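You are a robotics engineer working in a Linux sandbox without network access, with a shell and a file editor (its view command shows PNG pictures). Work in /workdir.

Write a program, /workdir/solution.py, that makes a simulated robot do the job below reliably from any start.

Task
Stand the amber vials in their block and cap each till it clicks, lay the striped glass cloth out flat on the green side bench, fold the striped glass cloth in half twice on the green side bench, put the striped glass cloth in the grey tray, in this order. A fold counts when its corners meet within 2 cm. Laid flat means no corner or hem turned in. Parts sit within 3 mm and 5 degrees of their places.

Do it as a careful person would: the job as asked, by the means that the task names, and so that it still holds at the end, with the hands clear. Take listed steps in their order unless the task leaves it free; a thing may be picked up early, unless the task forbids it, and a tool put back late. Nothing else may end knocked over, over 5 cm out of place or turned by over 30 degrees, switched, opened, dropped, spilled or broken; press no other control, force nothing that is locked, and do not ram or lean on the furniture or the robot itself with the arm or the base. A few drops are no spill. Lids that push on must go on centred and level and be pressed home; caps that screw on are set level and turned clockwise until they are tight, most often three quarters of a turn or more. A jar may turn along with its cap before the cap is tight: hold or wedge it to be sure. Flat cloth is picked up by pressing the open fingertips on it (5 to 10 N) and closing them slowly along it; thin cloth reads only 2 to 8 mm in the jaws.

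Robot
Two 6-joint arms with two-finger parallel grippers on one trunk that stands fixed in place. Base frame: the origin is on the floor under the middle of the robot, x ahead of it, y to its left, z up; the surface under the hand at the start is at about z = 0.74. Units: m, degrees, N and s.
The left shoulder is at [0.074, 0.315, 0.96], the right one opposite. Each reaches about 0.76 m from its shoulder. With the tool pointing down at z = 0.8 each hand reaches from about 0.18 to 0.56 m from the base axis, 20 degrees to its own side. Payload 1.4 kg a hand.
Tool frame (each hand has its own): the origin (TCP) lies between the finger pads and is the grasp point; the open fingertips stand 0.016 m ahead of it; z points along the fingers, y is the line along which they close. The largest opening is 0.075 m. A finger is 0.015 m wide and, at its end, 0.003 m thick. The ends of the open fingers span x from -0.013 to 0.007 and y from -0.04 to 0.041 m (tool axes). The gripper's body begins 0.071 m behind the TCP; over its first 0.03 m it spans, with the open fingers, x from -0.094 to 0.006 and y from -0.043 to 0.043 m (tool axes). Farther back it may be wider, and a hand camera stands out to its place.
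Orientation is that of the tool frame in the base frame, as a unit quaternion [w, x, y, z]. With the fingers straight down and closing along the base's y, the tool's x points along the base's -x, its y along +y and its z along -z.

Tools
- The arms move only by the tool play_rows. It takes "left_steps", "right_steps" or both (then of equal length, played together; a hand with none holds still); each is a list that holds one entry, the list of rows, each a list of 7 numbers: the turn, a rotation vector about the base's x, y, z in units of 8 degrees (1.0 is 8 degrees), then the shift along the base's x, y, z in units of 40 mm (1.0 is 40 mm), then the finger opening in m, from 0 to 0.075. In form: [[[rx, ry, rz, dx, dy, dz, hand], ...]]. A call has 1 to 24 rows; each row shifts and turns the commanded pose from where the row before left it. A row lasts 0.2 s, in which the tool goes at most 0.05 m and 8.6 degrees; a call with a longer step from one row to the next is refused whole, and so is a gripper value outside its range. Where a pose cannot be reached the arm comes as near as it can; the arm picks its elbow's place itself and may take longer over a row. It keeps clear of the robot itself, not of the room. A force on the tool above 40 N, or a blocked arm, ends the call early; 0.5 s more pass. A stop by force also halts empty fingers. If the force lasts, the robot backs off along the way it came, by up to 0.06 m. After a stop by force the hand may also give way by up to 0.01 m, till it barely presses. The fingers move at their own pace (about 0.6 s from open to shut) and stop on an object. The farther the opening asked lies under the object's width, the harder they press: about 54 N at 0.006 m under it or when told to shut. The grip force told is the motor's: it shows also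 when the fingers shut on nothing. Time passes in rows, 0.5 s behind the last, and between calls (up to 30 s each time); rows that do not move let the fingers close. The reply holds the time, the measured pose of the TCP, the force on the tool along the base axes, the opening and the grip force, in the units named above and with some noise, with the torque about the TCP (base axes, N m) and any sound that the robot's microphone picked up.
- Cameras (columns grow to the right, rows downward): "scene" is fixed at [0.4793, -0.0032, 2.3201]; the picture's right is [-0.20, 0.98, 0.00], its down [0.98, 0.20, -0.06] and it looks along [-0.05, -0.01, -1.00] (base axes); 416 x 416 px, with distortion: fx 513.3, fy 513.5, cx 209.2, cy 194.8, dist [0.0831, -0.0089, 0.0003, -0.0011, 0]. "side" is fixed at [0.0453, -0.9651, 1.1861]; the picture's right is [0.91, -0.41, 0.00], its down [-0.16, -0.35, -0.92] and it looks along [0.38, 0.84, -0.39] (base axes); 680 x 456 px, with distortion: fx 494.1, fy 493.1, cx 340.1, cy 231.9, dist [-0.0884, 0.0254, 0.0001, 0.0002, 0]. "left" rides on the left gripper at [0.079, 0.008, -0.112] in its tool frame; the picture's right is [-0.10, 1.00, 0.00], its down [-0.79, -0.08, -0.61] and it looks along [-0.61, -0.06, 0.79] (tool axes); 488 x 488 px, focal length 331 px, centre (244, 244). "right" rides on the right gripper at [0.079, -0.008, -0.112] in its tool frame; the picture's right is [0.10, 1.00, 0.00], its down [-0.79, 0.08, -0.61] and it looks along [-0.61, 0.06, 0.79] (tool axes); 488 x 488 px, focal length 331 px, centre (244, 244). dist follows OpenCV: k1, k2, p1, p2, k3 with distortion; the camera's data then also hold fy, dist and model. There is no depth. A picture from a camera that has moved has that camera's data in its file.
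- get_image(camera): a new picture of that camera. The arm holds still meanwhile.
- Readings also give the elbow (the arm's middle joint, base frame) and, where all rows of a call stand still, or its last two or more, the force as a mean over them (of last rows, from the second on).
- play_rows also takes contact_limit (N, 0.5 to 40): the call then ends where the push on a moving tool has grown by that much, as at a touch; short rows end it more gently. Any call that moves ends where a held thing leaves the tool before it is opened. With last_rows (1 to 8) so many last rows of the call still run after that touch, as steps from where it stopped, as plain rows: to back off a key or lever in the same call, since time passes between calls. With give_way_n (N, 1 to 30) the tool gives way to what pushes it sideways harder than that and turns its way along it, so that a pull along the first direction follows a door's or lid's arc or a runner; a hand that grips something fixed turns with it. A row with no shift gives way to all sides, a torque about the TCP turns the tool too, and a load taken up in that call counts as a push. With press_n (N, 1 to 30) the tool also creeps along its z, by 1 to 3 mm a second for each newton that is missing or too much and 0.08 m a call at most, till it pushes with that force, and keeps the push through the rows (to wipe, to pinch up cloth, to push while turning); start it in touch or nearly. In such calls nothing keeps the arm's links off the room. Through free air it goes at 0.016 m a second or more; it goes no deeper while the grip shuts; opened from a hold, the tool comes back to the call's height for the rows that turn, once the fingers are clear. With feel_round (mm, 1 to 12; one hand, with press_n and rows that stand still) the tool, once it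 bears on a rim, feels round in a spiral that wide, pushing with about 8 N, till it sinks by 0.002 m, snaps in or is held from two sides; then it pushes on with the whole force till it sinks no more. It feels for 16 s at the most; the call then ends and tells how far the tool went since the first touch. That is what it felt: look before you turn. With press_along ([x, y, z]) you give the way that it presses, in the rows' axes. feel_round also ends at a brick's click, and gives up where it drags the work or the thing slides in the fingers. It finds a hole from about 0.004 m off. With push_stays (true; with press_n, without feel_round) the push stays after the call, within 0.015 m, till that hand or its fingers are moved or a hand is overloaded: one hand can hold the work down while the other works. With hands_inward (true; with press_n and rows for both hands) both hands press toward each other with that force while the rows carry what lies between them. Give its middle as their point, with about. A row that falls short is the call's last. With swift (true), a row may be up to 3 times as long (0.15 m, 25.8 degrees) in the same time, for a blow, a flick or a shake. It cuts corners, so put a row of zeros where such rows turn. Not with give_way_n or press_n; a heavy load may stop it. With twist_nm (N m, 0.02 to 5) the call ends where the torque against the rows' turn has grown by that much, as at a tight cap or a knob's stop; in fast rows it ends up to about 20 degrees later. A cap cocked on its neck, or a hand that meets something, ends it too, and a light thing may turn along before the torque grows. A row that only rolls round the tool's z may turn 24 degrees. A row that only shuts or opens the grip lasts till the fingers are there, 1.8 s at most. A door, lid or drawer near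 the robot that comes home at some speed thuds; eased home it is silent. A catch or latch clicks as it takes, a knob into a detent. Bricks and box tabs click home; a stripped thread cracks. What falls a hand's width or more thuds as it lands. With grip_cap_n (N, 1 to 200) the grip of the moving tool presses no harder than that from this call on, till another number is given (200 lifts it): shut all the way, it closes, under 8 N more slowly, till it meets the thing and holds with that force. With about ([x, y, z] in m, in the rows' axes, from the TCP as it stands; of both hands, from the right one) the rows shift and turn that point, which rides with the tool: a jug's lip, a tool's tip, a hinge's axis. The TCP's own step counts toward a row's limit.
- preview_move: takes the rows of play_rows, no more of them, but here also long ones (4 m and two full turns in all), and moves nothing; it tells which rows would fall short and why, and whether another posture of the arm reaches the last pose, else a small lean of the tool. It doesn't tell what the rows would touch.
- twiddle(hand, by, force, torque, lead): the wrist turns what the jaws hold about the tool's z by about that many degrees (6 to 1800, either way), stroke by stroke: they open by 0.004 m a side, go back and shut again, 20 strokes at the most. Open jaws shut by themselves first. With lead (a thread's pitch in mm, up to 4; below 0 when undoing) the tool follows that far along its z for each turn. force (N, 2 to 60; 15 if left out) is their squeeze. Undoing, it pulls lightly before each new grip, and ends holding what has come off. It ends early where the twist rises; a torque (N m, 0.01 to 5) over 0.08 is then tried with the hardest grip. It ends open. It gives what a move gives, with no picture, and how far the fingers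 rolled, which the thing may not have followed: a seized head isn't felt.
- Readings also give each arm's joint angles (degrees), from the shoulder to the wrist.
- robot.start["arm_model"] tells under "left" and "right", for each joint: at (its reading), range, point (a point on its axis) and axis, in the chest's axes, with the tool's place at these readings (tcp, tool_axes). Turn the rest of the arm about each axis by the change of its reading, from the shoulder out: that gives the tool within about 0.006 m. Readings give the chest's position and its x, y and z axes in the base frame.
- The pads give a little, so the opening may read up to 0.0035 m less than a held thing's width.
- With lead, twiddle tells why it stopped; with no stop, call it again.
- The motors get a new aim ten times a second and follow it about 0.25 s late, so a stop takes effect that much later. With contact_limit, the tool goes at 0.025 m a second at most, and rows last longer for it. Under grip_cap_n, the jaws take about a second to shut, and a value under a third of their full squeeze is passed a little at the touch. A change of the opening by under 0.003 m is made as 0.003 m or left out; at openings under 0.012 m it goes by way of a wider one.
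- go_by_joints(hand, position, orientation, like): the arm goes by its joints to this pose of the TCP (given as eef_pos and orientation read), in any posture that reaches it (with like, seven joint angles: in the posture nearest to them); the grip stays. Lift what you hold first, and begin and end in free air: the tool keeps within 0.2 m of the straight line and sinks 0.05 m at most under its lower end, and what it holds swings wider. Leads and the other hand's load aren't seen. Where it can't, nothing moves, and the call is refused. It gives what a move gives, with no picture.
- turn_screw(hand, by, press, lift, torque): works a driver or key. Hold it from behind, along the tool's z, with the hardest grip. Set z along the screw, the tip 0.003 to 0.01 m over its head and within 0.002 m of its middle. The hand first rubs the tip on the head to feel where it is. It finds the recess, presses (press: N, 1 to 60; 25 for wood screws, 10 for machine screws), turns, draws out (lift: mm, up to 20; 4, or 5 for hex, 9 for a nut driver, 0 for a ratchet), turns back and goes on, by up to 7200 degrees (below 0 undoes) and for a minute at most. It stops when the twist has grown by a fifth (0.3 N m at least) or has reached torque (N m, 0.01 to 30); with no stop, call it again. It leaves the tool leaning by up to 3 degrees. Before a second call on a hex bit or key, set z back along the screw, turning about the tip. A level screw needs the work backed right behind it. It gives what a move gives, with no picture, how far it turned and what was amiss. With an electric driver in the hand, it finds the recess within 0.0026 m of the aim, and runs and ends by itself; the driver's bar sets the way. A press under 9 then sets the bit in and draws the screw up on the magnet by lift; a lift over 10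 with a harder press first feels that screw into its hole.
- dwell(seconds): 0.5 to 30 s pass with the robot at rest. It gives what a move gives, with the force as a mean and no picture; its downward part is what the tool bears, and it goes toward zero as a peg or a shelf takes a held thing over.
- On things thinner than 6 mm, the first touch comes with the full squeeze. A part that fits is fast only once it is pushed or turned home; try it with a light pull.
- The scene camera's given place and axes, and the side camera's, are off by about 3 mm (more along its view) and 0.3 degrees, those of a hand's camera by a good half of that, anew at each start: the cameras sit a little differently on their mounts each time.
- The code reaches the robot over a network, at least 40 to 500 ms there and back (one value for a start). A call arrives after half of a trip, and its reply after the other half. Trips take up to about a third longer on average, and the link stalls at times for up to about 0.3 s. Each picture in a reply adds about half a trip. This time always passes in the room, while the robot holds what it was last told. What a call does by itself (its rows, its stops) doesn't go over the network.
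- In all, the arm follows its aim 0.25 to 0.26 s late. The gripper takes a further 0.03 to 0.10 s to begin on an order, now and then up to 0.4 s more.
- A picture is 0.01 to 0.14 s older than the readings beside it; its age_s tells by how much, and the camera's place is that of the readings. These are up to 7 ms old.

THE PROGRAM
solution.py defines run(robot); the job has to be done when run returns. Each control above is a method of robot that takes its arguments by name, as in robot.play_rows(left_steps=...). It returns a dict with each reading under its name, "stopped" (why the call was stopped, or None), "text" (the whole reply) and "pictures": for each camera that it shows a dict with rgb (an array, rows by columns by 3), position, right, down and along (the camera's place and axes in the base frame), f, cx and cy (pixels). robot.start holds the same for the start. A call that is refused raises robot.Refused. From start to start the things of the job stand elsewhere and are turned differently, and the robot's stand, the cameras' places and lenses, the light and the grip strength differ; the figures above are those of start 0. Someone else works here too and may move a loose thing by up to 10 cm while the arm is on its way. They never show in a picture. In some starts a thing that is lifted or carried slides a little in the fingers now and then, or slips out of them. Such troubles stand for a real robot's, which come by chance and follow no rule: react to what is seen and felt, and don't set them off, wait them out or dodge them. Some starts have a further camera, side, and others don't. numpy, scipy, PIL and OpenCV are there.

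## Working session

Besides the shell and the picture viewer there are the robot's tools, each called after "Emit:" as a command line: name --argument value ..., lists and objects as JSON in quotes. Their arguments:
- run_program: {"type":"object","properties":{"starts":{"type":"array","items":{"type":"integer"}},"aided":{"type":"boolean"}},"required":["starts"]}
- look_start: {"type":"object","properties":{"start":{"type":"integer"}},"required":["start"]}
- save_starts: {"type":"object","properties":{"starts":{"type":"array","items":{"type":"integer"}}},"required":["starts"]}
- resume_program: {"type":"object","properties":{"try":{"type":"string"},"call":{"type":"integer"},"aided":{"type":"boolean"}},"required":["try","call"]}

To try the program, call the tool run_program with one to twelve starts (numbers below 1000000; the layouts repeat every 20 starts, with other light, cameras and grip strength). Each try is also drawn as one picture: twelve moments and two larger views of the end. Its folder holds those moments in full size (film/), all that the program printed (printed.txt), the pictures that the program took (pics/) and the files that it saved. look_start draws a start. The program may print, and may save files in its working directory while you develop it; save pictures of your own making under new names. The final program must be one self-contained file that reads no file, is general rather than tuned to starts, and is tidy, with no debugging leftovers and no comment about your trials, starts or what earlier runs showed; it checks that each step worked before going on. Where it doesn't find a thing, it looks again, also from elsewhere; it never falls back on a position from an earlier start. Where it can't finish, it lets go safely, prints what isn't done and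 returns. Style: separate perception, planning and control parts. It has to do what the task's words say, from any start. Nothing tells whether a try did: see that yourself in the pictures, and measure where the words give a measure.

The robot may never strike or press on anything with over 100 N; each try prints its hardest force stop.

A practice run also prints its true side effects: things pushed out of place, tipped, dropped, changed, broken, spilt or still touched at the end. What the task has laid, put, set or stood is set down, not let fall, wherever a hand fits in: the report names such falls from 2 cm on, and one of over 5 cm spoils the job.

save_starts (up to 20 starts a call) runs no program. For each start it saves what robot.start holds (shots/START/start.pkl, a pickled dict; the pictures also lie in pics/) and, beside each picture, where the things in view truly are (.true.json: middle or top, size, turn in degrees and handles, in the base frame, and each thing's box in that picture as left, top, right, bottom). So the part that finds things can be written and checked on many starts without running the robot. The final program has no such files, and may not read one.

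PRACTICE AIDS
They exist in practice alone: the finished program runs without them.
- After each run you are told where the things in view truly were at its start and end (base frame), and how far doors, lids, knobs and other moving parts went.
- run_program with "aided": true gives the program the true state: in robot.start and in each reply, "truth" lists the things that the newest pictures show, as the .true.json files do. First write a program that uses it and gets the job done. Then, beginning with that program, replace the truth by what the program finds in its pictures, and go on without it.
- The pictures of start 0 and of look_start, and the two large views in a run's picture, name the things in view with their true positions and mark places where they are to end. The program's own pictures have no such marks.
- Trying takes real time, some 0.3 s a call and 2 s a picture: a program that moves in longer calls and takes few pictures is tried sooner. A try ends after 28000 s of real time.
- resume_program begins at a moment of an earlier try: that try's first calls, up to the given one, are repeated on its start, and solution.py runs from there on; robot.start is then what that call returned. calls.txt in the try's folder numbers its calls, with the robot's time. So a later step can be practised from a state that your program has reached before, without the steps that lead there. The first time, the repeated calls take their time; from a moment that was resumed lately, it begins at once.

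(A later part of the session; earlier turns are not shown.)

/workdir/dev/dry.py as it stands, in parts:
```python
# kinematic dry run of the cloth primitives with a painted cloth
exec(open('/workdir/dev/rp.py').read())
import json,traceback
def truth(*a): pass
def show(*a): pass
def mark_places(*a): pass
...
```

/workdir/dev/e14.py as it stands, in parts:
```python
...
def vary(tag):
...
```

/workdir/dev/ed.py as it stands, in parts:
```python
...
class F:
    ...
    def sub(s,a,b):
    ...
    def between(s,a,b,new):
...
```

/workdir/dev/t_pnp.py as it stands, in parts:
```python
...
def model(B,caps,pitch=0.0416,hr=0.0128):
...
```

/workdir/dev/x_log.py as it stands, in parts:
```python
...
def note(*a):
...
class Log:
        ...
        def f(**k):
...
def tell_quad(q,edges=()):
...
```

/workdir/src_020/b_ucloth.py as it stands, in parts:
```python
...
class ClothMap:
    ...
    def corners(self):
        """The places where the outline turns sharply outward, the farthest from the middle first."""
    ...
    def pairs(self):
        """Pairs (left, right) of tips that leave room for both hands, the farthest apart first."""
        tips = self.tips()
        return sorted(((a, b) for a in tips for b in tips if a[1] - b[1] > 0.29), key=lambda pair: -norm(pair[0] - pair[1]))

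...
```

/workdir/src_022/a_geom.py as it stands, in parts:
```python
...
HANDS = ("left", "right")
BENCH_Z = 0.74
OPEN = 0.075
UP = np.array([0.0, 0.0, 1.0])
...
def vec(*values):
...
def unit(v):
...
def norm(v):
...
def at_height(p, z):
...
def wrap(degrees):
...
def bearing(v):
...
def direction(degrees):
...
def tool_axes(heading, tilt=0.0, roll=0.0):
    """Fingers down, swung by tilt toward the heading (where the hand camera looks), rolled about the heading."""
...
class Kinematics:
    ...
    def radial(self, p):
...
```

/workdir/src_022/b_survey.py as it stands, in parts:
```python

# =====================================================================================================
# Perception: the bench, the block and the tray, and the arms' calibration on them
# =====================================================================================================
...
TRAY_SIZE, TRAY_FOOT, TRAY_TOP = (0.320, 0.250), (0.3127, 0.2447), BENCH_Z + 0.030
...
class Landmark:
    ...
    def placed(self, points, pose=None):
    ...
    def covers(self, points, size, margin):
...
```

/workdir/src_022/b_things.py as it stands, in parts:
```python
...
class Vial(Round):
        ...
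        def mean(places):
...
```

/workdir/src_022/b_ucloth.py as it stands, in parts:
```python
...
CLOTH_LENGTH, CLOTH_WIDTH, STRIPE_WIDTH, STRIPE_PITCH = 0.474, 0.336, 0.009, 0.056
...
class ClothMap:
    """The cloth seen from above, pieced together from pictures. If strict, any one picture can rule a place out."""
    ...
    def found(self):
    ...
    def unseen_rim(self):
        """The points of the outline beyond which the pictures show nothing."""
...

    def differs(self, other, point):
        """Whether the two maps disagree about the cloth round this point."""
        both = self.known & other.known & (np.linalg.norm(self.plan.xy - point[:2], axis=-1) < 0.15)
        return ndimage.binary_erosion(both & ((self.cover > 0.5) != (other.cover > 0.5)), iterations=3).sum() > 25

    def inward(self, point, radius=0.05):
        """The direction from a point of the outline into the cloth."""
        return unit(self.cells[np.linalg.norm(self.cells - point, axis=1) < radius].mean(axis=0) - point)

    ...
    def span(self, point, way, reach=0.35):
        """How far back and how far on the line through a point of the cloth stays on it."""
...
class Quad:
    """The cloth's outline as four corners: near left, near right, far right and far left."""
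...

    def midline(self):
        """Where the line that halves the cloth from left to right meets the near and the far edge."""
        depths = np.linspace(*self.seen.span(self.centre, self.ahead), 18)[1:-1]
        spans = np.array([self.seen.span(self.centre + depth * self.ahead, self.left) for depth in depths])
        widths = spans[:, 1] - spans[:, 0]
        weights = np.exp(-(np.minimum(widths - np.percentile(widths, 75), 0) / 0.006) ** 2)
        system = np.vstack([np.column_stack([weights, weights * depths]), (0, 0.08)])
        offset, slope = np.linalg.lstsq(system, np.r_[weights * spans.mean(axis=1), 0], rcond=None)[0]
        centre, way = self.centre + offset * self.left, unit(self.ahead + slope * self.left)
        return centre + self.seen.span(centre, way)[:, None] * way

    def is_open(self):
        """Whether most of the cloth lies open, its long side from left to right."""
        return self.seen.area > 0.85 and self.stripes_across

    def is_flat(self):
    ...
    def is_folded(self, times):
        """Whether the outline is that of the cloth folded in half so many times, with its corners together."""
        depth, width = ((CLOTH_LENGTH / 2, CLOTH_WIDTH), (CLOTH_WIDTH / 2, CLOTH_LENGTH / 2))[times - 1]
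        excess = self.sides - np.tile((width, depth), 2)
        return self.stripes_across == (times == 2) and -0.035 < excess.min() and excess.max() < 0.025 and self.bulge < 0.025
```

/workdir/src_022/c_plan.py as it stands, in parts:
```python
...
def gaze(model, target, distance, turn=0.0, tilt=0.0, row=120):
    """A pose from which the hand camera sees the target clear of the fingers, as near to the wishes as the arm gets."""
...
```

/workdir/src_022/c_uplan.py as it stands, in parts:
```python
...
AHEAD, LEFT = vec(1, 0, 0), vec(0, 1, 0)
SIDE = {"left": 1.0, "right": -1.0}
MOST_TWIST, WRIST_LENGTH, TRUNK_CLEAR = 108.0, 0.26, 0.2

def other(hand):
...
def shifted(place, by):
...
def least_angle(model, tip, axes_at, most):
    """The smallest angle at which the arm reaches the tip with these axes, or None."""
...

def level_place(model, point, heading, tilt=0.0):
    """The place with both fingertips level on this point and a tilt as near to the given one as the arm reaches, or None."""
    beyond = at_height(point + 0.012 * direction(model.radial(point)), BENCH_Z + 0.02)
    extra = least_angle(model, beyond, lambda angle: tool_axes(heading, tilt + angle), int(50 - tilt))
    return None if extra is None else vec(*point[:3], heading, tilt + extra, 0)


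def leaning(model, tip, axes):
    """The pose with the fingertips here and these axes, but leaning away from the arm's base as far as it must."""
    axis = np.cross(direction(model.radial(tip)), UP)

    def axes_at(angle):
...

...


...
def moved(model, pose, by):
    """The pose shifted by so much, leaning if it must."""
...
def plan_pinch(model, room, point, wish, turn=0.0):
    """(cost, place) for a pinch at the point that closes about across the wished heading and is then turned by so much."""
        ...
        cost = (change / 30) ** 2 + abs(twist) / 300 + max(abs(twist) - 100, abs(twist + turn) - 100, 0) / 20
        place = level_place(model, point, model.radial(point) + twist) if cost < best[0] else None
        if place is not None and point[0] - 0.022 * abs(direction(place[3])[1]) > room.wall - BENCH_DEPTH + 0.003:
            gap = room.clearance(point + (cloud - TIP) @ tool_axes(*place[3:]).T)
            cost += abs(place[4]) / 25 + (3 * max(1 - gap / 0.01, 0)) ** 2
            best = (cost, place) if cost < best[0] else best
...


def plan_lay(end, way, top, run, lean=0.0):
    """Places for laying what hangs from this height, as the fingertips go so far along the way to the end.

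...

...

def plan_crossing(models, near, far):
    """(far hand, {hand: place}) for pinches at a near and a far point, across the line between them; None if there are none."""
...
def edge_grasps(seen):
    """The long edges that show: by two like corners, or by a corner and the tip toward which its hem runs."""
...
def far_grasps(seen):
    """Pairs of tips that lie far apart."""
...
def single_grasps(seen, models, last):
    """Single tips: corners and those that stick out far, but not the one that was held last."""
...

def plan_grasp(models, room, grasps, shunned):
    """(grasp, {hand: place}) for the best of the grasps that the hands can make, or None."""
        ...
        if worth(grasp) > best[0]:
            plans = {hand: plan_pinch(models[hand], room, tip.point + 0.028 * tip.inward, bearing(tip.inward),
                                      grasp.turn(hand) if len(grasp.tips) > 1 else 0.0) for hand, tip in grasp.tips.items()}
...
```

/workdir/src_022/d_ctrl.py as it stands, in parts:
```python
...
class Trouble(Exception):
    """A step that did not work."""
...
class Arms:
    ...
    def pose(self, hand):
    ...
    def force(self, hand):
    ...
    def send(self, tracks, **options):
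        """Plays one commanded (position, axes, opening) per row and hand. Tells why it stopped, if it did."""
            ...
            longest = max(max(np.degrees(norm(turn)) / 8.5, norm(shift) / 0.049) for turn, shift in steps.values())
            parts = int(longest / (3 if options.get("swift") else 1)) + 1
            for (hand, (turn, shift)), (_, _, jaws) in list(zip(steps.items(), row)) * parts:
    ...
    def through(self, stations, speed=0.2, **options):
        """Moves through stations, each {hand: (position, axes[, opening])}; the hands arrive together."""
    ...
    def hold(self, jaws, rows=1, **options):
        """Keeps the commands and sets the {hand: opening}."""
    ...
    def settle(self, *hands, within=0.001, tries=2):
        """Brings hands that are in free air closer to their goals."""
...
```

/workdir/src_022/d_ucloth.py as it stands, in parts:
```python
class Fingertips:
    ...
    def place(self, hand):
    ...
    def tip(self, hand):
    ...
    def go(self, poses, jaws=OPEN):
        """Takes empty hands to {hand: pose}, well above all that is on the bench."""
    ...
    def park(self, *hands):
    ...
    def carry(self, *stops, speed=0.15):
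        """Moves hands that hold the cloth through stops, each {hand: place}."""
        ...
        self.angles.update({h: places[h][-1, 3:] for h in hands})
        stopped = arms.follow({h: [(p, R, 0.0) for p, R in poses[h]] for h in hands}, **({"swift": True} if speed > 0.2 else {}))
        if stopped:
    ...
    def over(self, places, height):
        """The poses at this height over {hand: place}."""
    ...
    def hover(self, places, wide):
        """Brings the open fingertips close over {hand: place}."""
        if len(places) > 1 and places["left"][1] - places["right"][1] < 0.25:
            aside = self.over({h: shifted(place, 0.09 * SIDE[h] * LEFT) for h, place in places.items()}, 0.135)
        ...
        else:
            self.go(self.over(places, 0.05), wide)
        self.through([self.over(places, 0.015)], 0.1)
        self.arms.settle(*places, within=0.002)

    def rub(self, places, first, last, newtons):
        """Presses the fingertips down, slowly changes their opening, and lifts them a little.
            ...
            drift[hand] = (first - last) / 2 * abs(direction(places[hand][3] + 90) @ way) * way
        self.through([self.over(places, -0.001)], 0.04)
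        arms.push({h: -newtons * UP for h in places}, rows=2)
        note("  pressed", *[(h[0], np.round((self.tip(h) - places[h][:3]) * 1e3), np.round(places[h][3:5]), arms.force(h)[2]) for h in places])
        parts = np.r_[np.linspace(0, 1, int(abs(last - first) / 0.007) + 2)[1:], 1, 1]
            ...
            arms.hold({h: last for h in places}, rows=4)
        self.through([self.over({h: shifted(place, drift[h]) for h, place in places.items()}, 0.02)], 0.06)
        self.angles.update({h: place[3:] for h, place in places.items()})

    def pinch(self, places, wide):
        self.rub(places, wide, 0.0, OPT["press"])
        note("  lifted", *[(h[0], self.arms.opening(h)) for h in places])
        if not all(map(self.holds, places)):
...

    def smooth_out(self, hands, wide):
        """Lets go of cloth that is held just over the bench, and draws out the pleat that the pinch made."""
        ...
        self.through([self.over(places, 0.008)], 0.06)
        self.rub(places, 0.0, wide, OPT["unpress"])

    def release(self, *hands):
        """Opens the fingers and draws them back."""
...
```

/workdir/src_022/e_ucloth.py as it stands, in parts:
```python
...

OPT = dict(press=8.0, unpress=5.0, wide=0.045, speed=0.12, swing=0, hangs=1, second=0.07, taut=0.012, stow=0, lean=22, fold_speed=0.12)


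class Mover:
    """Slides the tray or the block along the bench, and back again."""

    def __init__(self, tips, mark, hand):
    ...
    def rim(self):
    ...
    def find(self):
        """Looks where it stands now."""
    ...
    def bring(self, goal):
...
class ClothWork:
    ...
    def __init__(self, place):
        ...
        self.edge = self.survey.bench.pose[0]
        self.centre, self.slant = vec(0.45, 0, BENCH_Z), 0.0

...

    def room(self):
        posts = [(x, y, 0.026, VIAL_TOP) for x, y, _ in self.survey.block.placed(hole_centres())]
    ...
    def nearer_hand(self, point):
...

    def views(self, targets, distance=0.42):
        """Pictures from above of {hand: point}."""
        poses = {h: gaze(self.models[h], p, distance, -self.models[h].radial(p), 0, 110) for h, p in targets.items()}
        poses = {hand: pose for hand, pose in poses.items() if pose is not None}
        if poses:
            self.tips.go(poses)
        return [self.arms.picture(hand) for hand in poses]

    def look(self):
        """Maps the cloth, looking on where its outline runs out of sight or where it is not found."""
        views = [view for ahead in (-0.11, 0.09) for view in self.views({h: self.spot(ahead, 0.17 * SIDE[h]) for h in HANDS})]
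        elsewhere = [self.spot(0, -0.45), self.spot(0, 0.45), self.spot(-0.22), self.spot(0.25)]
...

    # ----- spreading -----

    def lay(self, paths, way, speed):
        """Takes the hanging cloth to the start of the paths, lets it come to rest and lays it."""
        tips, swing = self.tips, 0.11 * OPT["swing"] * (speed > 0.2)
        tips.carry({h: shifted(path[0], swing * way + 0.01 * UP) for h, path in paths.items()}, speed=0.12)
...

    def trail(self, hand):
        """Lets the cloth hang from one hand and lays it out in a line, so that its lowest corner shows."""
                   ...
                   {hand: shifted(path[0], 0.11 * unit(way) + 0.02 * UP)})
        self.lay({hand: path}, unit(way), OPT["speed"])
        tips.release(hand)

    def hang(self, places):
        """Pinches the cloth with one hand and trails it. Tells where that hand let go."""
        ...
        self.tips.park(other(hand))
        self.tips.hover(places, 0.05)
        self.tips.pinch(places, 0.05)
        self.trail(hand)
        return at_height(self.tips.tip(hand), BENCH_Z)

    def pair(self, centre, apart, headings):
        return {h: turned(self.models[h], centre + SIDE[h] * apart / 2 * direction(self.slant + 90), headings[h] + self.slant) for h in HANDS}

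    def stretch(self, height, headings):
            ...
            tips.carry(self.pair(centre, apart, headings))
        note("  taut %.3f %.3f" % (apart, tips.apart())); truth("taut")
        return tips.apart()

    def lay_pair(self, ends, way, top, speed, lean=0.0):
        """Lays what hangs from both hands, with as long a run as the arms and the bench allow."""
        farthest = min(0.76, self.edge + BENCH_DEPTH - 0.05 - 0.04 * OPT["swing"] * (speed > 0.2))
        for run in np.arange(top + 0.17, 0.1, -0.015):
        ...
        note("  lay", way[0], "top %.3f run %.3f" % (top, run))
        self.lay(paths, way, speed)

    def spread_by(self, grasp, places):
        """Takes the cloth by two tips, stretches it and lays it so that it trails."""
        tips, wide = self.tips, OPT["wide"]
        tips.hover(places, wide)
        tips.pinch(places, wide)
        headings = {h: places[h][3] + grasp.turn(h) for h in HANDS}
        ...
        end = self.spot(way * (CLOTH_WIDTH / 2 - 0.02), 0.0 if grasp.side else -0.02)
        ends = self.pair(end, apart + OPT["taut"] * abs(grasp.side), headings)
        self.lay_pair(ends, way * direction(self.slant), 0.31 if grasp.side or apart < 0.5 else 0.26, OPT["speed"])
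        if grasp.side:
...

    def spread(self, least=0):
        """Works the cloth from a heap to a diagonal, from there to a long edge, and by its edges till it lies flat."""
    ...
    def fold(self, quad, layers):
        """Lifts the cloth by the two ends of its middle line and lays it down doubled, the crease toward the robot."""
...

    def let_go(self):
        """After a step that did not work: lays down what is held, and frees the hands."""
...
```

```bash
cd /workdir; cat > /tmp/p1.py <<'E'
import sys; sys.path.insert(0,'/workdir/dev')
from ed import F
with F('src/c_uplan.py') as f:
    f.sub("MOST_TWIST, WRIST_LENGTH, TRUNK_CLEAR = 108.0, 0.26, 0.2","MOST_TWIST, PINCH_TILT = 108.0, 18.0")
    f.between("def level_place(","def leaning(",'''def bench_place(model, point, heading, tilt=None, roll=0.0):
    """The place on this point with a tilt as near to the wished one as the arm reaches, or None.

    Tilted fingertips catch cloth better, but close to the robot the wrist has no room for that."""
    tilt = np.interp(point[0], (0.25, 0.31), (0, PINCH_TILT)) if tilt is None else tilt
    beyond = at_height(point + 0.012 * direction(model.radial(point)), BENCH_Z + 0.02)
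    extra = least_angle(model, beyond, lambda angle: tool_axes(heading, tilt + angle, roll), int(50 - tilt))
    return None if extra is None else vec(*point[:3], heading, tilt + extra, roll)


def nearest_heading(model, point, heading):
    """The heading or its opposite, whichever twists the wrist less."""
    return model.radial(point) + wrap(2 * (heading - model.radial(point))) / 2


''')
    f.sub("place = level_place(model, point, model.radial(point) + twist)","place = bench_place(model, point, model.radial(point) + twist)")
    f.sub("cost += abs(place[4]) / 25 +","cost += abs(place[4] - PINCH_TILT) / 25 +")
    f.sub("def plan_lay(",'''class Nip:
    """A grip on all layers at an edge: one fingertip pins them, and the other sweeps the edge up against it."""

    def __init__(self, model, edge, inward, thickness, wide):
        self.wide, self.depth, self.inward = wide, wide - OPT["margin"], inward
        heading = nearest_heading(model, edge, bearing(inward) + 90)
        self.sense = np.sign(inward @ direction(heading + 90))
        middle = edge + (self.depth - wide / 2) * inward + thickness / 2 * UP
        roll = self.sense * np.degrees(np.arcsin(thickness / wide))
        places = [bench_place(model, point, heading, roll=roll) for point in (middle, middle + wide / 2 * inward)]
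        self.place = None if any(place is None for place in places) else vec(*middle, *max(places, key=lambda place: place[4])[3:])


def plan_turnover(start, end, lean):
    """Places for carrying an end of the cloth over onto the other end, the fingers coming to point back at the crease."""
    return [start + share * (end - start) + (0, 0, height, 0, 0, share * lean)
            for share, height in zip((0.25, 0.5, 0.75, 0.92, 1), np.r_[OPT["apex"] * vec(0.63, 1, 0.67), 0.042, 0.011])]


def plan_lay(''')
    f.between("def plan_crossing(","# =====================================================================================================\n# Planning: where","")
    f.sub("plan_pinch(models[hand], room, tip.point + 0.028 * tip.inward,","plan_pinch(models[hand], room, tip.point + depth * tip.inward,")
    f.sub("def plan_grasp(models, room, grasps, shunned):","def plan_grasp(models, room, grasps, shunned, depth):")
with F('src/d_ucloth.py') as f:
    f.sub(", **({\"swift\": True} if speed > 0.2 else {}))",")")
    f.between("        if len(places) > 1 and places[\"left\"][1]","        self.through([self.over(places, 0.015)], 0.1)","        self.go(self.over(places, 0.05), wide)\n")
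    f.between("    def rub(","        self.through([self.over(places, -0.001)], 0.04)",'''    def rub(self, places, first, last, newtons, sweep=0 * UP):
        """Presses the fingertips down, slowly changes their opening, and lifts them a little.

        Two hands meanwhile move along the line between them, so that they neither pull nor push the cloth there."""
        arms, drift = self.arms, dict.fromkeys(places, sweep)
        for hand in places if len(places) > 1 else ():
            way = unit((places[other(hand)] - places[hand])[:3])
            drift[hand] = (first - last) / 2 * abs(direction(places[hand][3] + 90) @ way) * way
''')
    f.sub("arms.force(h)[2]) for h in places])","float(arms.force(h)[2]), round(float(arms.reading[h + '_ft_torque'] @ direction(places[h][3])), 2)) for h in places])")
    f.sub('''        self.through([self.over({h: shifted(place, drift[h])''','''        closed(self, places, last)
        self.through([self.over({h: shifted(place, drift[h])''')
    f.between("    def pinch(","        note(\"  lifted\"",'''    def pinch(self, places, wide, newtons=8.0, sweep=0 * UP):
        self.hover(places, wide)
        self.rub(places, wide, 0.0, newtons, sweep)
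''')
    f.sub("    def smooth_out(",'''    def nip(self, hand, nip):
        if nip.place is None:
            raise Trouble("the cloth's edge is out of reach")
        self.park(other(hand))
        self.pinch({hand: nip.place}, nip.wide, OPT["press"], (nip.wide / 2 + 0.005) * nip.inward)

    def smooth_out(''')
    f.sub("level_place(","bench_place(")
    f.sub('OPT["unpress"]','5.0')
with F('src/d_ctrl.py') as f:
    f.sub('''            parts = int(longest / (3 if options.get("swift") else 1)) + 1''','''            parts = int(longest) + 1''')
with F('src/b_ucloth.py') as f:
    f.between("    def differs(","    def inward(","")
    f.between("    def midline(","    def is_open(",'''    def crease_line(self):
        """Where the line that halves the cloth lengthwise meets the left and the right hem."""
        places = np.linspace(*self.seen.span(self.centre, self.left), 24)[1:-1]
        spans = np.array([self.seen.span(self.centre + place * self.left, self.ahead) for place in places])
        widths = spans[:, 1] - spans[:, 0]
        weights = np.exp(-(np.minimum(widths - np.percentile(widths, 75), 0) / 0.006) ** 2)
        system = np.vstack([np.column_stack([weights, weights * places]), (0, 0.08)])
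        offset, slope = np.linalg.lstsq(system, np.r_[weights * spans.mean(axis=1), 0], rcond=None)[0]
        centre, way = self.centre + offset * self.ahead, unit(self.left + slope * self.ahead)
        return dict(zip(HANDS, centre + self.seen.span(centre, way)[::-1, None] * way))

    def end(self, side, share=0.5):
        """A point on the left (1) or right (-1) end, this share of the way from its far to its near corner, and the way inward."""
        near, far = self.corners[[0, 3] if side > 0 else [1, 2]]
        inward = unit(np.cross(near - far, UP)) * -side
        point = far + share * (near - far)
        along = np.linspace(-0.02, 0.02, 5)[:, None] * unit(near - far)
        return point + (0.03 + np.median([self.seen.span(p + 0.03 * inward, inward)[0] for p in point + along])) * inward, inward

''')
    f.sub("((CLOTH_LENGTH / 2, CLOTH_WIDTH), (CLOTH_WIDTH / 2, CLOTH_LENGTH / 2))[times - 1]","CLOTH_WIDTH / 2, CLOTH_LENGTH / times")
    f.sub("self.stripes_across == (times == 2) and","self.stripes_across and")
with F('src/e_ucloth.py') as f:
    f.between("OPT = dict(","\n\nclass Mover",'''OPT = dict(press=8.0, margin=0.01, nip=0.055, thick=0.003, share=0.5, lean=35, apex=0.15, sweep=0, stow_nip=0.06, stow_thick=0.007,
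           lean1=22, wide1=0.05)
''')
    f.between("        self.centre, self.slant = vec(0.45","    def room(",'''        self.folder = "right" if self.survey.ends[0] < -0.6 else "left"
        self.centre = vec(max(self.edge + 0.025, 0.28) + CLOTH_WIDTH / 2, max(self.survey.ends[0] + 0.51, 0.04 * SIDE[self.folder]), BENCH_Z)

    def spot(self, ahead=0.0, left=0.0, height=0.0):
        """A point measured from the middle of the cloth's place."""
        return self.centre + (ahead, left, height)

    def make_room(self):
        """Slides the block and the tray out of the cloth's place, farther on the side of the hand that makes the second fold."""
        tray, block = self.survey.tray, self.survey.block
        left, right = (0.48, self.centre[1] - 0.32) if self.folder == "left" else (self.centre[1] + 0.28, -0.385)
        self.tips.park("left")
        if self.block.rim()[:, 1].min() < left - 0.01:
            self.block.find()
            self.block.bring(block.pose + (0, left + 0.005 - self.block.rim()[:, 1].min(), 0))
            self.tips.park("left")
        self.tray.find()
        goal = vec(max(self.edge + 0.18, 0.44), max(right - TRAY_SIZE[1] / 2, self.survey.ends[0] + 0.105), 0)
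        if self.tray.rim()[:, 1].max() > goal[1] + TRAY_SIZE[1] / 2 + 0.01 or norm((tray.pose - goal) / (0.05, 0.1, 0.3)) > 1:
            self.tray.bring(goal)

''')
    f.sub('''            self.tips.go(poses)
''','''            self.tips.go(poses)
            self.arms.hold(dict.fromkeys(poses, OPEN), rows=rest)
''')
    f.sub("def views(self, targets, distance=0.42):","def views(self, targets, rest=1):")
    f.sub("gaze(self.models[h], p, distance, -self","gaze(self.models[h], p, 0.42, -self")
    f.between("        views = [view for ahead in (-0.11, 0.09)","    # ----- spreading",'''        views = [view for ahead, rest in ((-0.11, 7), (0.09, 1))
                 for view in self.views({h: self.spot(ahead, 0.17 * SIDE[h] + shift) for h in HANDS}, rest)]
        elsewhere = [at_height(self.survey.tray.pose, BENCH_Z), self.spot(0, 0.45), self.spot(-0.22), self.spot(0.25)]
        for _ in range(6):
            seen = ClothMap(views, self.survey)
            if not seen.found() or self.survey.tray.covers(seen.outline, TRAY_SIZE, 0.015).sum() > 25:
                seen = ClothMap(views, self.survey, in_tray=True)
            unseen = seen.unseen_rim() if seen.found() else []
            if seen.found() and len(unseen) < 8 or not seen.found() and not elsewhere:
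                break
            target = unseen[len(unseen) // 2] if seen.found() else elsewhere.pop(0)
            hand = self.nearer_hand(target)
            self.tips.park(other(hand))
            views += self.views({hand: target}, 4)
        show(seen, "look", views)
        if not seen.found():
            raise Trouble("the cloth was not found")
        return seen

''')
    f.sub("    def look(self):","    def look(self, shift=0.0):")
    f.between("        tips, swing = self.tips","    def trail(",'''        self.tips.carry({h: shifted(path[0], 0.01 * UP) for h, path in paths.items()}, speed=0.12)
        self.arms.hold(dict.fromkeys(paths, 0.0), rows=4)
        self.tips.carry(*[dict(zip(paths, places)) for places in zip(*paths.values())][1:], speed=speed)

''')
    f.sub("def lay(self, paths, way, speed):","def lay(self, paths, speed=0.2):")
    f.sub('''self.lay({hand: path}, unit(way), OPT["speed"])''',"self.lay({hand: path})")
    f.sub("def hang(self, places):","def hang(self, places, wide):")
    f.sub('''        self.tips.hover(places, 0.05)
        self.tips.pinch(places, 0.05)
''','''        self.tips.pinch(places, wide + 0.005)
''')
    f.sub("centre + SIDE[h] * apart / 2 * direction(self.slant + 90), headings[h] + self.slant)","centre + SIDE[h] * apart / 2 * LEFT, headings[h], tilt)")
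    f.sub("def pair(self, centre, apart, headings):","def pair(self, centre, apart, headings, tilt=0.0):")
    f.sub('; truth("taut")','')
    f.sub('''def lay_pair(self, ends, way, top, speed, lean=0.0):''','''def lay_pair(self, ends, way, top, speed=0.2, lean=0.0):''')
    f.sub(''' - 0.05 - 0.04 * OPT["swing"] * (speed > 0.2))''',''' - 0.05)''')
    f.sub("self.lay(paths, way, speed)","self.lay(paths, speed)")
    f.sub("def spread_by(self, grasp, places):","def spread_by(self, grasp, places, wide):")
    f.sub('''        tips, wide = self.tips, OPT["wide"]
        tips.hover(places, wide)
''','''        tips = self.tips
''')
    f.sub('OPT["taut"]','0.012')
    f.sub('''way * direction(self.slant), 0.31 if grasp.side or apart < 0.5 else 0.26, OPT["speed"])''','''way * AHEAD, 0.31 if grasp.side or apart < 0.5 else 0.26)''')
    f.between("    def spread(self","    def let_go(",'''    def spread(self, seen, shunned):
        """Works the cloth from a heap to a diagonal, from there to a long edge, and by its edges till it lies flat."""
        best, stale, diagonals, misses, held = 0.0, 0, 0, 0, None
        for step in range(30):
            quad = Quad(seen)
            tell_quad(quad)
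            if quad.is_flat():
                return quad
            best, stale = max(best, seen.area), 0 if seen.area > best + 0.04 else stale + 1
            edges = [grasp for grasp in edge_grasps(seen) if stale < (7 if grasp.merit > 2 else 3)]
            pairs = far_grasps(seen) if diagonals < 2 and (step or seen.area > 0.4) else []
            choice, wide = None, 0.045 + 0.012 * (misses % 3)
            for grasps in (edges, pairs, single_grasps(seen, self.models, held)):
                choice = choice or plan_grasp(self.models, self.room(), grasps, shunned, 0.62 * wide)
            if choice is None:
                raise Trouble("the cloth is out of reach")
            grasp, places = choice
            mark_places(places); vary("edge" if grasp.side else "pair" if len(places) > 1 else "hang", grasp)
            try:
                held = self.spread_by(grasp, places, wide) if len(places) > 1 else self.hang(places, wide)
                best, diagonals, misses, shunned = best * abs(grasp.side), (diagonals + 1) * (len(places) > 1 and not grasp.side), 0, []
            except Trouble as trouble:
                note("TROUBLE", trouble)
                misses, shunned = misses + 1, shunned + [tip.point for tip in grasp.tips.values()]
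                self.let_go()
            seen = self.look()
        raise Trouble("the cloth could not be laid flat")

    # ----- folding and putting away -----

    def fold_lengthwise(self, quad):
        """Lifts the cloth by the middles of its short hems and lays it down doubled, the crease toward the robot."""
        tips, ends, wide = self.tips, quad.crease_line(), OPT["wide1"]
        left = unit(ends["left"] - ends["right"])
        places = {h: bench_place(self.models[h], ends[h] - 0.02 * SIDE[h] * left, bearing(-SIDE[h] * left)) for h in HANDS}
        if any(place is None for place in places.values()):
            raise Trouble("the cloth's short hems are out of reach")
        mark_places(places); note("  midline", [np.round(ends[h][:2] * 1e3).tolist() for h in HANDS])
        tips.pinch(places, wide)
        hang, apart = (CLOTH_WIDTH - wide) / 2, norm((places["left"] - places["right"])[:3]) + 0.004
        crease = vec(max(self.edge + 0.03, 0.3), 0.1 * SIDE[self.folder], BENCH_Z)
        ends = self.pair(crease, apart, {h: -90 * SIDE[h] for h in HANDS}, PINCH_TILT)
        tips.carry({h: shifted(tips.place(h), (hang + 0.02) * UP) for h in HANDS}, speed=0.1)
        truth("turned", None)
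        self.lay_pair(ends, -AHEAD, hang + 0.008, 0.12, OPT["lean1"])
        tips.release(*HANDS)

    def fold_across(self, quad):
        """Nips the end of the doubled cloth that is farther from the folding hand, and lays it on the other end."""
        tips, hand, side = self.tips, self.folder, SIDE[self.folder]
        (edge, inward), (hem, back) = quad.end(-side, OPT["share"]), quad.end(side, OPT["share"])
        nip = Nip(self.models[hand], edge, inward, OPT["thick"], OPT["nip"])
        tips.nip(hand, nip)
        start = shifted(nip.place, nip.wide / 2 * inward)
        end = vec(*(hem + nip.depth * back), start[3] + wrap(bearing(-back) - bearing(inward)), start[4], 0)
        mark_places({0: nip.place, 1: end}); note("  nip", np.round(edge * 1e3), np.round(hem * 1e3), np.round(start, 3), np.round(end, 3))
        path = [{hand: place} for place in plan_turnover(start, end, -nip.sense * OPT["lean"])]
        tips.carry(*path[:2], speed=0.12)
        truth("turned", hand)
        tips.carry(*path[2:], speed=0.1)
        self.arms.settle(hand, within=0.002)
        truth("laid", hand); note("  at", np.round((tips.tip(hand) - end[:3]) * 1e3))
        if OPT["sweep"]:
            self.arms.send({hand: [(*self.arms.told[hand], opening) for opening in (0.008, 0.016)]})
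            tips.through([{hand: moved(self.models[hand], self.arms.goal[hand], 0.004 * UP - (nip.depth + 0.005) * back)}], 0.06)
        tips.release(hand)

    def stow(self, quad):
        """Nips the folded cloth by its last crease and draws it over the tray's rim into the tray."""
        tips, tray = self.tips, self.survey.tray
        self.tray.find()
        nip = Nip(self.models["right"], *quad.end(-SIDE[self.folder]), OPT["stow_thick"], OPT["stow_nip"])
        tips.nip("right", nip)
        mark_places({0: nip.place})
        heading, tilt = np.degrees(tray.pose[2]) - 90, nip.place[4]
        path = [vec(*tray.placed((-nip.sense * along, -0.008, BENCH_Z + height)), heading, tilt, nip.sense * roll)
                for along, height, roll in ((-0.2, 0.26, 0), (-0.2, 0.225, 0), (-0.09, 0.17, 0), (0, 0.09, 10), (0.12 - nip.depth, 0.022, 15))]
        tips.carry({"right": shifted(tips.place("right"), 0.08 * nip.inward + 0.24 * UP)}, {"right": path[0]}, speed=0.12)
        truth("carried", "right")
        tips.carry(*[{"right": place} for place in path[1:]], speed=0.1)
        truth("laid", "right")
        tips.release("right")

''')
E
python3 /tmp/p1.py; cat dev/ed.py; grep -n "slant\|level_place\|OPT\[" src/*.py | cut -c1-140; grep -n "class Landmark" -A32 src/b_survey.py | head -60; cat dev/e14.py | head -30
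```

```text
# tiny editing helpers
class F:
    def __init__(s,p): s.p='/workdir/'+p; s.s=open(s.p).read()
    def sub(s,a,b):
        assert s.s.count(a)>=1,a
        s.s=s.s.replace(a,b); return s
    def between(s,a,b,new):
        i=s.s.index(a); j=s.s.index(b,i) if b else len(s.s); s.s=s.s[:i]+new+s.s[j:]; return s
    def __enter__(s): return s
    def __exit__(s,t,*a):
        if t is None: open(s.p,'w').write(s.s)
src/c_uplan.py:111:        self.wide, self.depth, self.inward = wide, wide - OPT["margin"], inward
src/c_uplan.py:123:            for share, height in zip((0.25, 0.5, 0.75, 0.92, 1), np.r_[OPT["apex"] * vec(0.63, 1, 0.67), 0.042, 0.011])]
src/d_ucloth.py:104:        self.pinch({hand: nip.place}, nip.wide, OPT["press"], (nip.wide / 2 + 0.005) * nip.inward)
src/e_ucloth.py:262:        tips, ends, wide = self.tips, quad.crease_line(), OPT["wide1"]
src/e_ucloth.py:274:        self.lay_pair(ends, -AHEAD, hang + 0.008, 0.12, OPT["lean1"])
src/e_ucloth.py:280:        (edge, inward), (hem, back) = quad.end(-side, OPT["share"]), quad.end(side, OPT["share"])
src/e_ucloth.py:281:        nip = Nip(self.models[hand], edge, inward, OPT["thick"], OPT["nip"])
src/e_ucloth.py:286:        path = [{hand: place} for place in plan_turnover(start, end, -nip.sense * OPT["lean"])]
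src/e_ucloth.py:292:        if OPT["sweep"]:
src/e_ucloth.py:301:        nip = Nip(self.models["right"], *quad.end(-SIDE[self.folder]), OPT["stow_thick"], OPT["stow_nip"])
29:class Landmark:
30-    """A thing of known outline that lies on the bench at pose (x, y, yaw in radians).
31-
32-    Its rise is how much higher than that it lay in the last picture that it was fitted to."""
33-
34-    def __init__(self, parts, spread):
35-        """Each part: points, normals, whether it is a hole, and its side (1 or -1: seen only from outside or inside)."""
36-        self.points, self.normals = (np.vstack([part[i] for part in parts]) for i in (0, 1))
37-        self.holes, self.sides = (np.concatenate([np.full(len(part[0]), part[i]) for part in parts]) for i in (2, 3))
38-        self.pose, self.expected, self.spread, self.rise = None, None, vec(*spread), 0.0
39-
40-    def put(self, pose):
41-        self.pose, self.expected = vec(*pose), vec(*pose)
42-
43-    def placed(self, points, pose=None):
44-        x, y, yaw, rise = (*self.pose, self.rise) if pose is None else pose
45-        return np.asarray(points, float) @ rot([0, 0, yaw]).T + (x, y, rise)
46-
47-    def covers(self, points, size, margin):
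48-        local = (np.asarray(points, float)[..., :2] - self.pose[:2]) @ rot([0, 0, self.pose[2]])[:2, :2]
49-        return np.all(np.abs(local) < np.array(size) / 2 + margin, axis=-1)
50-
51-    def outline(self, view):
52-        """Numbers, points and normals of the part of the outline that faces this camera."""
53-        points, normals = self.placed(self.points), self.normals @ rot([0, 0, self.pose[2]]).T
54-        offsets = points - view.position
55-        near = (offsets @ view.axes[:, 2] > 0.05) & (np.linalg.norm(offsets, axis=1) < view.range)
56-        shown = np.nonzero(near & (self.sides * np.sum(offsets * normals, axis=1) <= 0))[0]
57-        return shown, points[shown], normals[shown]
58-
59-    def sight(self, view, reach):
60-        shown, points, normals = self.outline(view)
61-        pixels, across, found = trace_edges(view, view.green, points, normals, reach)
RNG=np.random.default_rng(START)
class Late(Exception): pass
def now(): return _R[0].log[-1][2].get('t') or [l[2]['t'] for l in _R[0].log if l[2].get('t') is not None][-1]
def vary(tag):
    if now()>T0[0]+620: raise Late()
    OPT.update(along=int(RNG.integers(2)),unpinch=int(RNG.random()<.65),wide=float(RNG.choice([.04,.05])),taut=float(RNG.choice([.0,.012,.024])))
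    if tag=='pair': OPT.update(side=int(RNG.choice([1,1,-1])),wide=.05)
    note('V',tag,{k:OPT[k] for k in ('along','unpinch','wide','side','taut')})
T0=[0]
def go(R):
    import traceback
    W=Workplace(R); W.calibrate()
    try:
        V=VialWork(W); V.run(); note('VIALS',V.filled[VIAL],V.filled[CAP],V.unclicked,now())
    except Exception: note(traceback.format_exc())
    k=START%12; OPT.update(hangs=1+k%2,second=(.06,.07)[k//2%2],stow=k//4%2,lean=(30,15)[k//3%2]); note(OPT)
    T0[0]=now(); C=ClothWork(W)
    try: C.make_room()
    except Trouble as e: note('TROUBLE room',e)
    note('ROOM',C.near,C.middle,W.survey.tray.pose,W.survey.block.pose,now())
    try: q=C.spread(3)
    except (Late,Trouble):
        q=Quad(C.look())
        if not q.is_open(): return
    for layers in (1,2):
        for attempt in range(3):
            try:
                note('FOLD',layers); C.fold(q,layers); ok=True
            except Trouble as e: note('TROUBLE',e); C.let_go(); ok=False
            q=Quad(C.look()); tell_quad(q); note('  folded',q.is_folded(layers))
```

```bash
cd /workdir; ls; ls dev; wc -l src/*; cat dev/mk.sh; cat dev/x_log.py
```

```text
__pycache__
dev
pics
runs
shots
solution.py
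src
src_018
src_020
src_022
start0
alt.py
cal.pkl
cal.py
cal_true.pkl
crop.py
dry.py
e1.py
e10.py
e11.py
e12.py
e13.py
e14.py
e15.py
e16.py
e2.py
e3.py
e4.py
e5.py
e6.py
e7.py
e8.py
e9.py
ed.py
k0.py
keep.py
ld.py
lib.py
looks.py
looks_018.pkl
m0.png
m1.png
m2.png
m3.png
m4.png
maps.py
maps_020.pkl
mk.sh
mo.py
mont.py
old_ctrl.py
pic.py
pnp.pkl
rp.py
sheet.py
sides.py
spheres.pkl
t_b.py
t_b2.py
t_c.py
t_clear.py
t_col.py
t_cor.py
t_cor2.py
t_cross.py
t_cross2.py
t_cross3.py
t_d.py
t_diag.py
t_e.py
t_edge.py
t_f.py
t_fit.py
t_fold.py
t_g.py
t_g2.py
t_h.py
t_hang.py
t_heap.py
t_hist.py
t_hung.py
t_j.py
t_k.py
t_k2.py
t_lag.py
t_lay.py
t_lay2.py
t_look.py
t_m.py
t_map.py
t_o.py
t_p.py
t_pair.py
t_pair2.py
t_pinch.py
t_pnp.py
t_pol.py
t_pol2.py
t_probe.py
t_probe2.py
t_probe3.py
t_probe4.py
t_probe5.py
t_r2.py
t_room.py
t_s.py
t_seam.py
t_seam2.py
t_seam3.py
t_seam4.py
t_stiff.py
t_str.py
t_tail.py
t_tip.py
t_v.py
t_v2.py
t_w.py
t_z.py
t_z2.py
tickets
v.png
x_cloth.py
x_core.py
x_log.py
   210 src/a_geom.py
   165 src/b_cam.py
   220 src/b_survey.py
   146 src/b_things.py
   210 src/b_ucloth.py
   152 src/c_plan.py
   213 src/c_uplan.py
   165 src/d_ctrl.py
   118 src/d_ucloth.py
   373 src/e_job.py
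   330 src/e_ucloth.py
  2302 total
#!/bin/bash
# mk.sh exp [rundir]: builds solution.py for an experiment
cd /workdir
cat src/a_geom.py src/b_cam.py src/b_survey.py src/b_things.py $(ls src/b_u*.py src/[c-e]_*.py 2>/dev/null) dev/x_log.py > solution.py
if [ -n "$2" ]; then python3 - "$2" >> solution.py <<'PY'
import pickle,sys
s=pickle.load(open(sys.argv[1]+'/log.pkl','rb'))[0][2]
print('START0=',repr(pickle.dumps(s)))
PY
fi
cat dev/$1.py >> solution.py
python3 -m py_compile solution.py


import pickle, time, json
np.set_printoptions(precision=4, suppress=True, linewidth=160)
_LOG=open('note.txt','w')
def note(*a):
    print(*a,file=_LOG); _LOG.flush()
class Log:
    def __init__(s,robot):
        s.r=robot; s.Refused=robot.Refused; s.start=robot.start; s.log=[('start',{},s.slim(robot.start))]; s.n=0; s.truth=robot.start.get('truth'); s.t0=time.time()
    def slim(s,r):
        r=dict(r); r['pictures']={c:{k:v for k,v in p.items() if k!='rgb'} for c,p in r.get('pictures',{}).items()}; return r
    def __getattr__(s,n):
        def f(**k):
            t=time.time()
            r=getattr(s.r,n)(**k); r['real']=time.time()-t; s.log.append((n,k,s.slim(r))); s.n+=1
            if r.get('truth'): s.truth=r['truth']
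            ex={a:b for a,b in r.items() if not (a.startswith(('left_','right_','chest','stopped in')) or 'allow a turn' in a or a in('text','t','truth','pictures','real','taken')) and b is not None}
            if ex: note('   #%d t=%s %s'%(s.n,r.get('t'),n),ex)
            return r
        return f
    def save(s):
        pickle.dump(s.log,open('log.pkl','wb')); note('real time',time.time()-s.t0)
    def thing(s,name): return [t for t in s.truth if name in t['name']]
_DBG=[]; _R=[]
def dbg(view,things,name,mark=None):
    im=view.rgb[:,:,::-1].copy(); im[view.clear==0]=im[view.clear==0]*0.7+(40,0,0); k=2
    im=cv2.resize(im,None,fx=k,fy=k,interpolation=cv2.INTER_CUBIC); px=[]
    for K,f,a in things: px+=list(view.project(f+K.outline(view.position-f-0.5*K.height*a,a)[0]))
    if mark is not None: px+=list(view.project(mark.outline(view)[1]))
    for q in px: cv2.circle(im,tuple(int(round(v)) for v in np.clip((q+0.5)*k-0.5,-99,1999)),1,(0,255,255),-1)
    cv2.imwrite('d%03d_%s.png'%(_R[0].n,name),im[60:620,200:760])
def truth_near(p):
    t=[t for t in (_R[0].truth or []) if 'centre' in t]
    if not t: return ''
    t=sorted(t,key=lambda t:norm(np.array(t['centre'])-p))[:2]
    return [(a['name'][:7],np.round((np.array(a['centre'])-p)*1e3).astype(int).tolist()[:2],a.get('foot_top_z'),a.get('tilt')) for a in t if norm((np.array(a['centre'])-p)[:2])<0.02]
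def run(robot):
    R=Log(robot); _R.append(R)
    try: go(R)
    except Exception:
        import traceback; note(traceback.format_exc()); print(traceback.format_exc()[-300:])
    finally: R.save()
def cloth_truth():
    c=_R[0].thing('cloth') if _R[0].truth else []
    return (np.array(c[0]['own_corners']),c[0]) if c else (None,None)
def tell(tag):
    C,c=cloth_truth()
    if C is None: return note('T',tag,'#',_R[0].n)
    d=lambda i,j:int(norm(C[i]-C[j])*1e3)
    note('T',tag,'#',_R[0].n,'t',_R[0].log[-1][2].get('t'),str(np.round(C*1e3).astype(int).tolist()).replace(' ',''),c['lies_open'],'top',c['top_z'],'d01,32,03,12,02,13',d(0,1),d(3,2),d(0,3),d(1,2),d(0,2),d(1,3))
def truth(tag,cam='side'):
    R=_R[0]
    if not R.truth: return
    if cam is None: R.get_image(camera='scene'); return tell(tag)
    for k in {cam,'side'}:
        if k in R.start['pictures']: cv2.imwrite('s%03d_%s_%s.png'%(R.n,tag.split()[0],k),R.get_image(camera=k)['pictures'][k]['rgb'][:,:,::-1])
    if 'side' not in R.start['pictures']: R.get_image(camera='scene')
    tell(tag)
_LAST={}
def mosaic(views,plan,z=.742):
    ws=[];ims=[]
    for v in views:
        px=plan.pixels(v,z).astype(np.float32); ins=cv2.remap(cv2.distanceTransform(np.pad(v.clear,1).astype(np.uint8),cv2.DIST_L2,3)[1:-1,1:-1],px,None,cv2.INTER_LINEAR)
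        h=v.position[2]-z; sp=np.sum((plan.xy-v.position[:2])**2,-1); ws.append((np.clip(ins/15-.07,0,1)**2*h**6/(h*h+sp)**5)**4+1e-20); ims.append(cv2.remap(v.rgb[:,:,::-1].copy(),px,None,cv2.INTER_CUBIC))
    ws=np.array(ws); return ((ws[...,None]*np.array(ims)).sum(0)/ws.sum(0)[...,None]).astype(np.uint8)
def show(m,tag,views):
    c=(m.outline.max(0)+m.outline.min(0))/2 if len(m.outline) else vec(.45,0,0); plan=Plan(c[:2]-(.25,.325),c[:2]+(.25,.325),.001); im=mosaic(views,plan)[:500,:650].copy()
    f=lambda p:tuple(np.clip(plan.index(p)[::-1],-99,1999).astype(int).tolist()); C,c=cloth_truth()
    for k,p in enumerate([] if C is None else C): cv2.circle(im,f(p),9,(0,255,255) if k in(1,2) else (255,0,255),1)
    cv2.putText(im,'%d:%d %.2f'%(START,_R[0].n,m.area),(4,24),0,.8,(0,255,255),2)
    _LAST.update(im=im,f=f,name='m%04d.jpg'%_R[0].n); cv2.imwrite(_LAST['name'],im); tell(tag)
    S=m.survey; _LOOKS.append(dict(n=_R[0].n,ns=[v.n for v in views],C=C,tray=S.tray.pose.copy(),block=S.block.pose.copy(),open=c and c['lies_open'])); pickle.dump(_LOOKS,open('looks.pkl','wb'))
_LOOKS=[]
_picture=Arms.picture
def _numbered(s,*a,**k):
    v=_picture(s,*a,**k); v.n=_R[0].n; return v
Arms.picture=_numbered
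def mark_places(places):
    for h,p in places.items(): cv2.line(_LAST['im'],*[_LAST['f'](p[:3]+k*.025*direction(p[3]+90)) for k in (1,-1)],(255,80,0),2)
    cv2.imwrite(_LAST['name'],_LAST['im'])
def tell_quad(q,edges=()):
    note('Q %.2f'%q.seen.area,np.round(q.sides*1e3),np.round(q.matches,2),'%.0f %.0f'%(q.bulge*1e3,q.dent*1e3),'flat' if q.is_flat() else '')
def vary(*a): pass
import os
START=int(os.getcwd().split('start')[-1].split('_')[0]) if 'start' in os.getcwd() else 0
```

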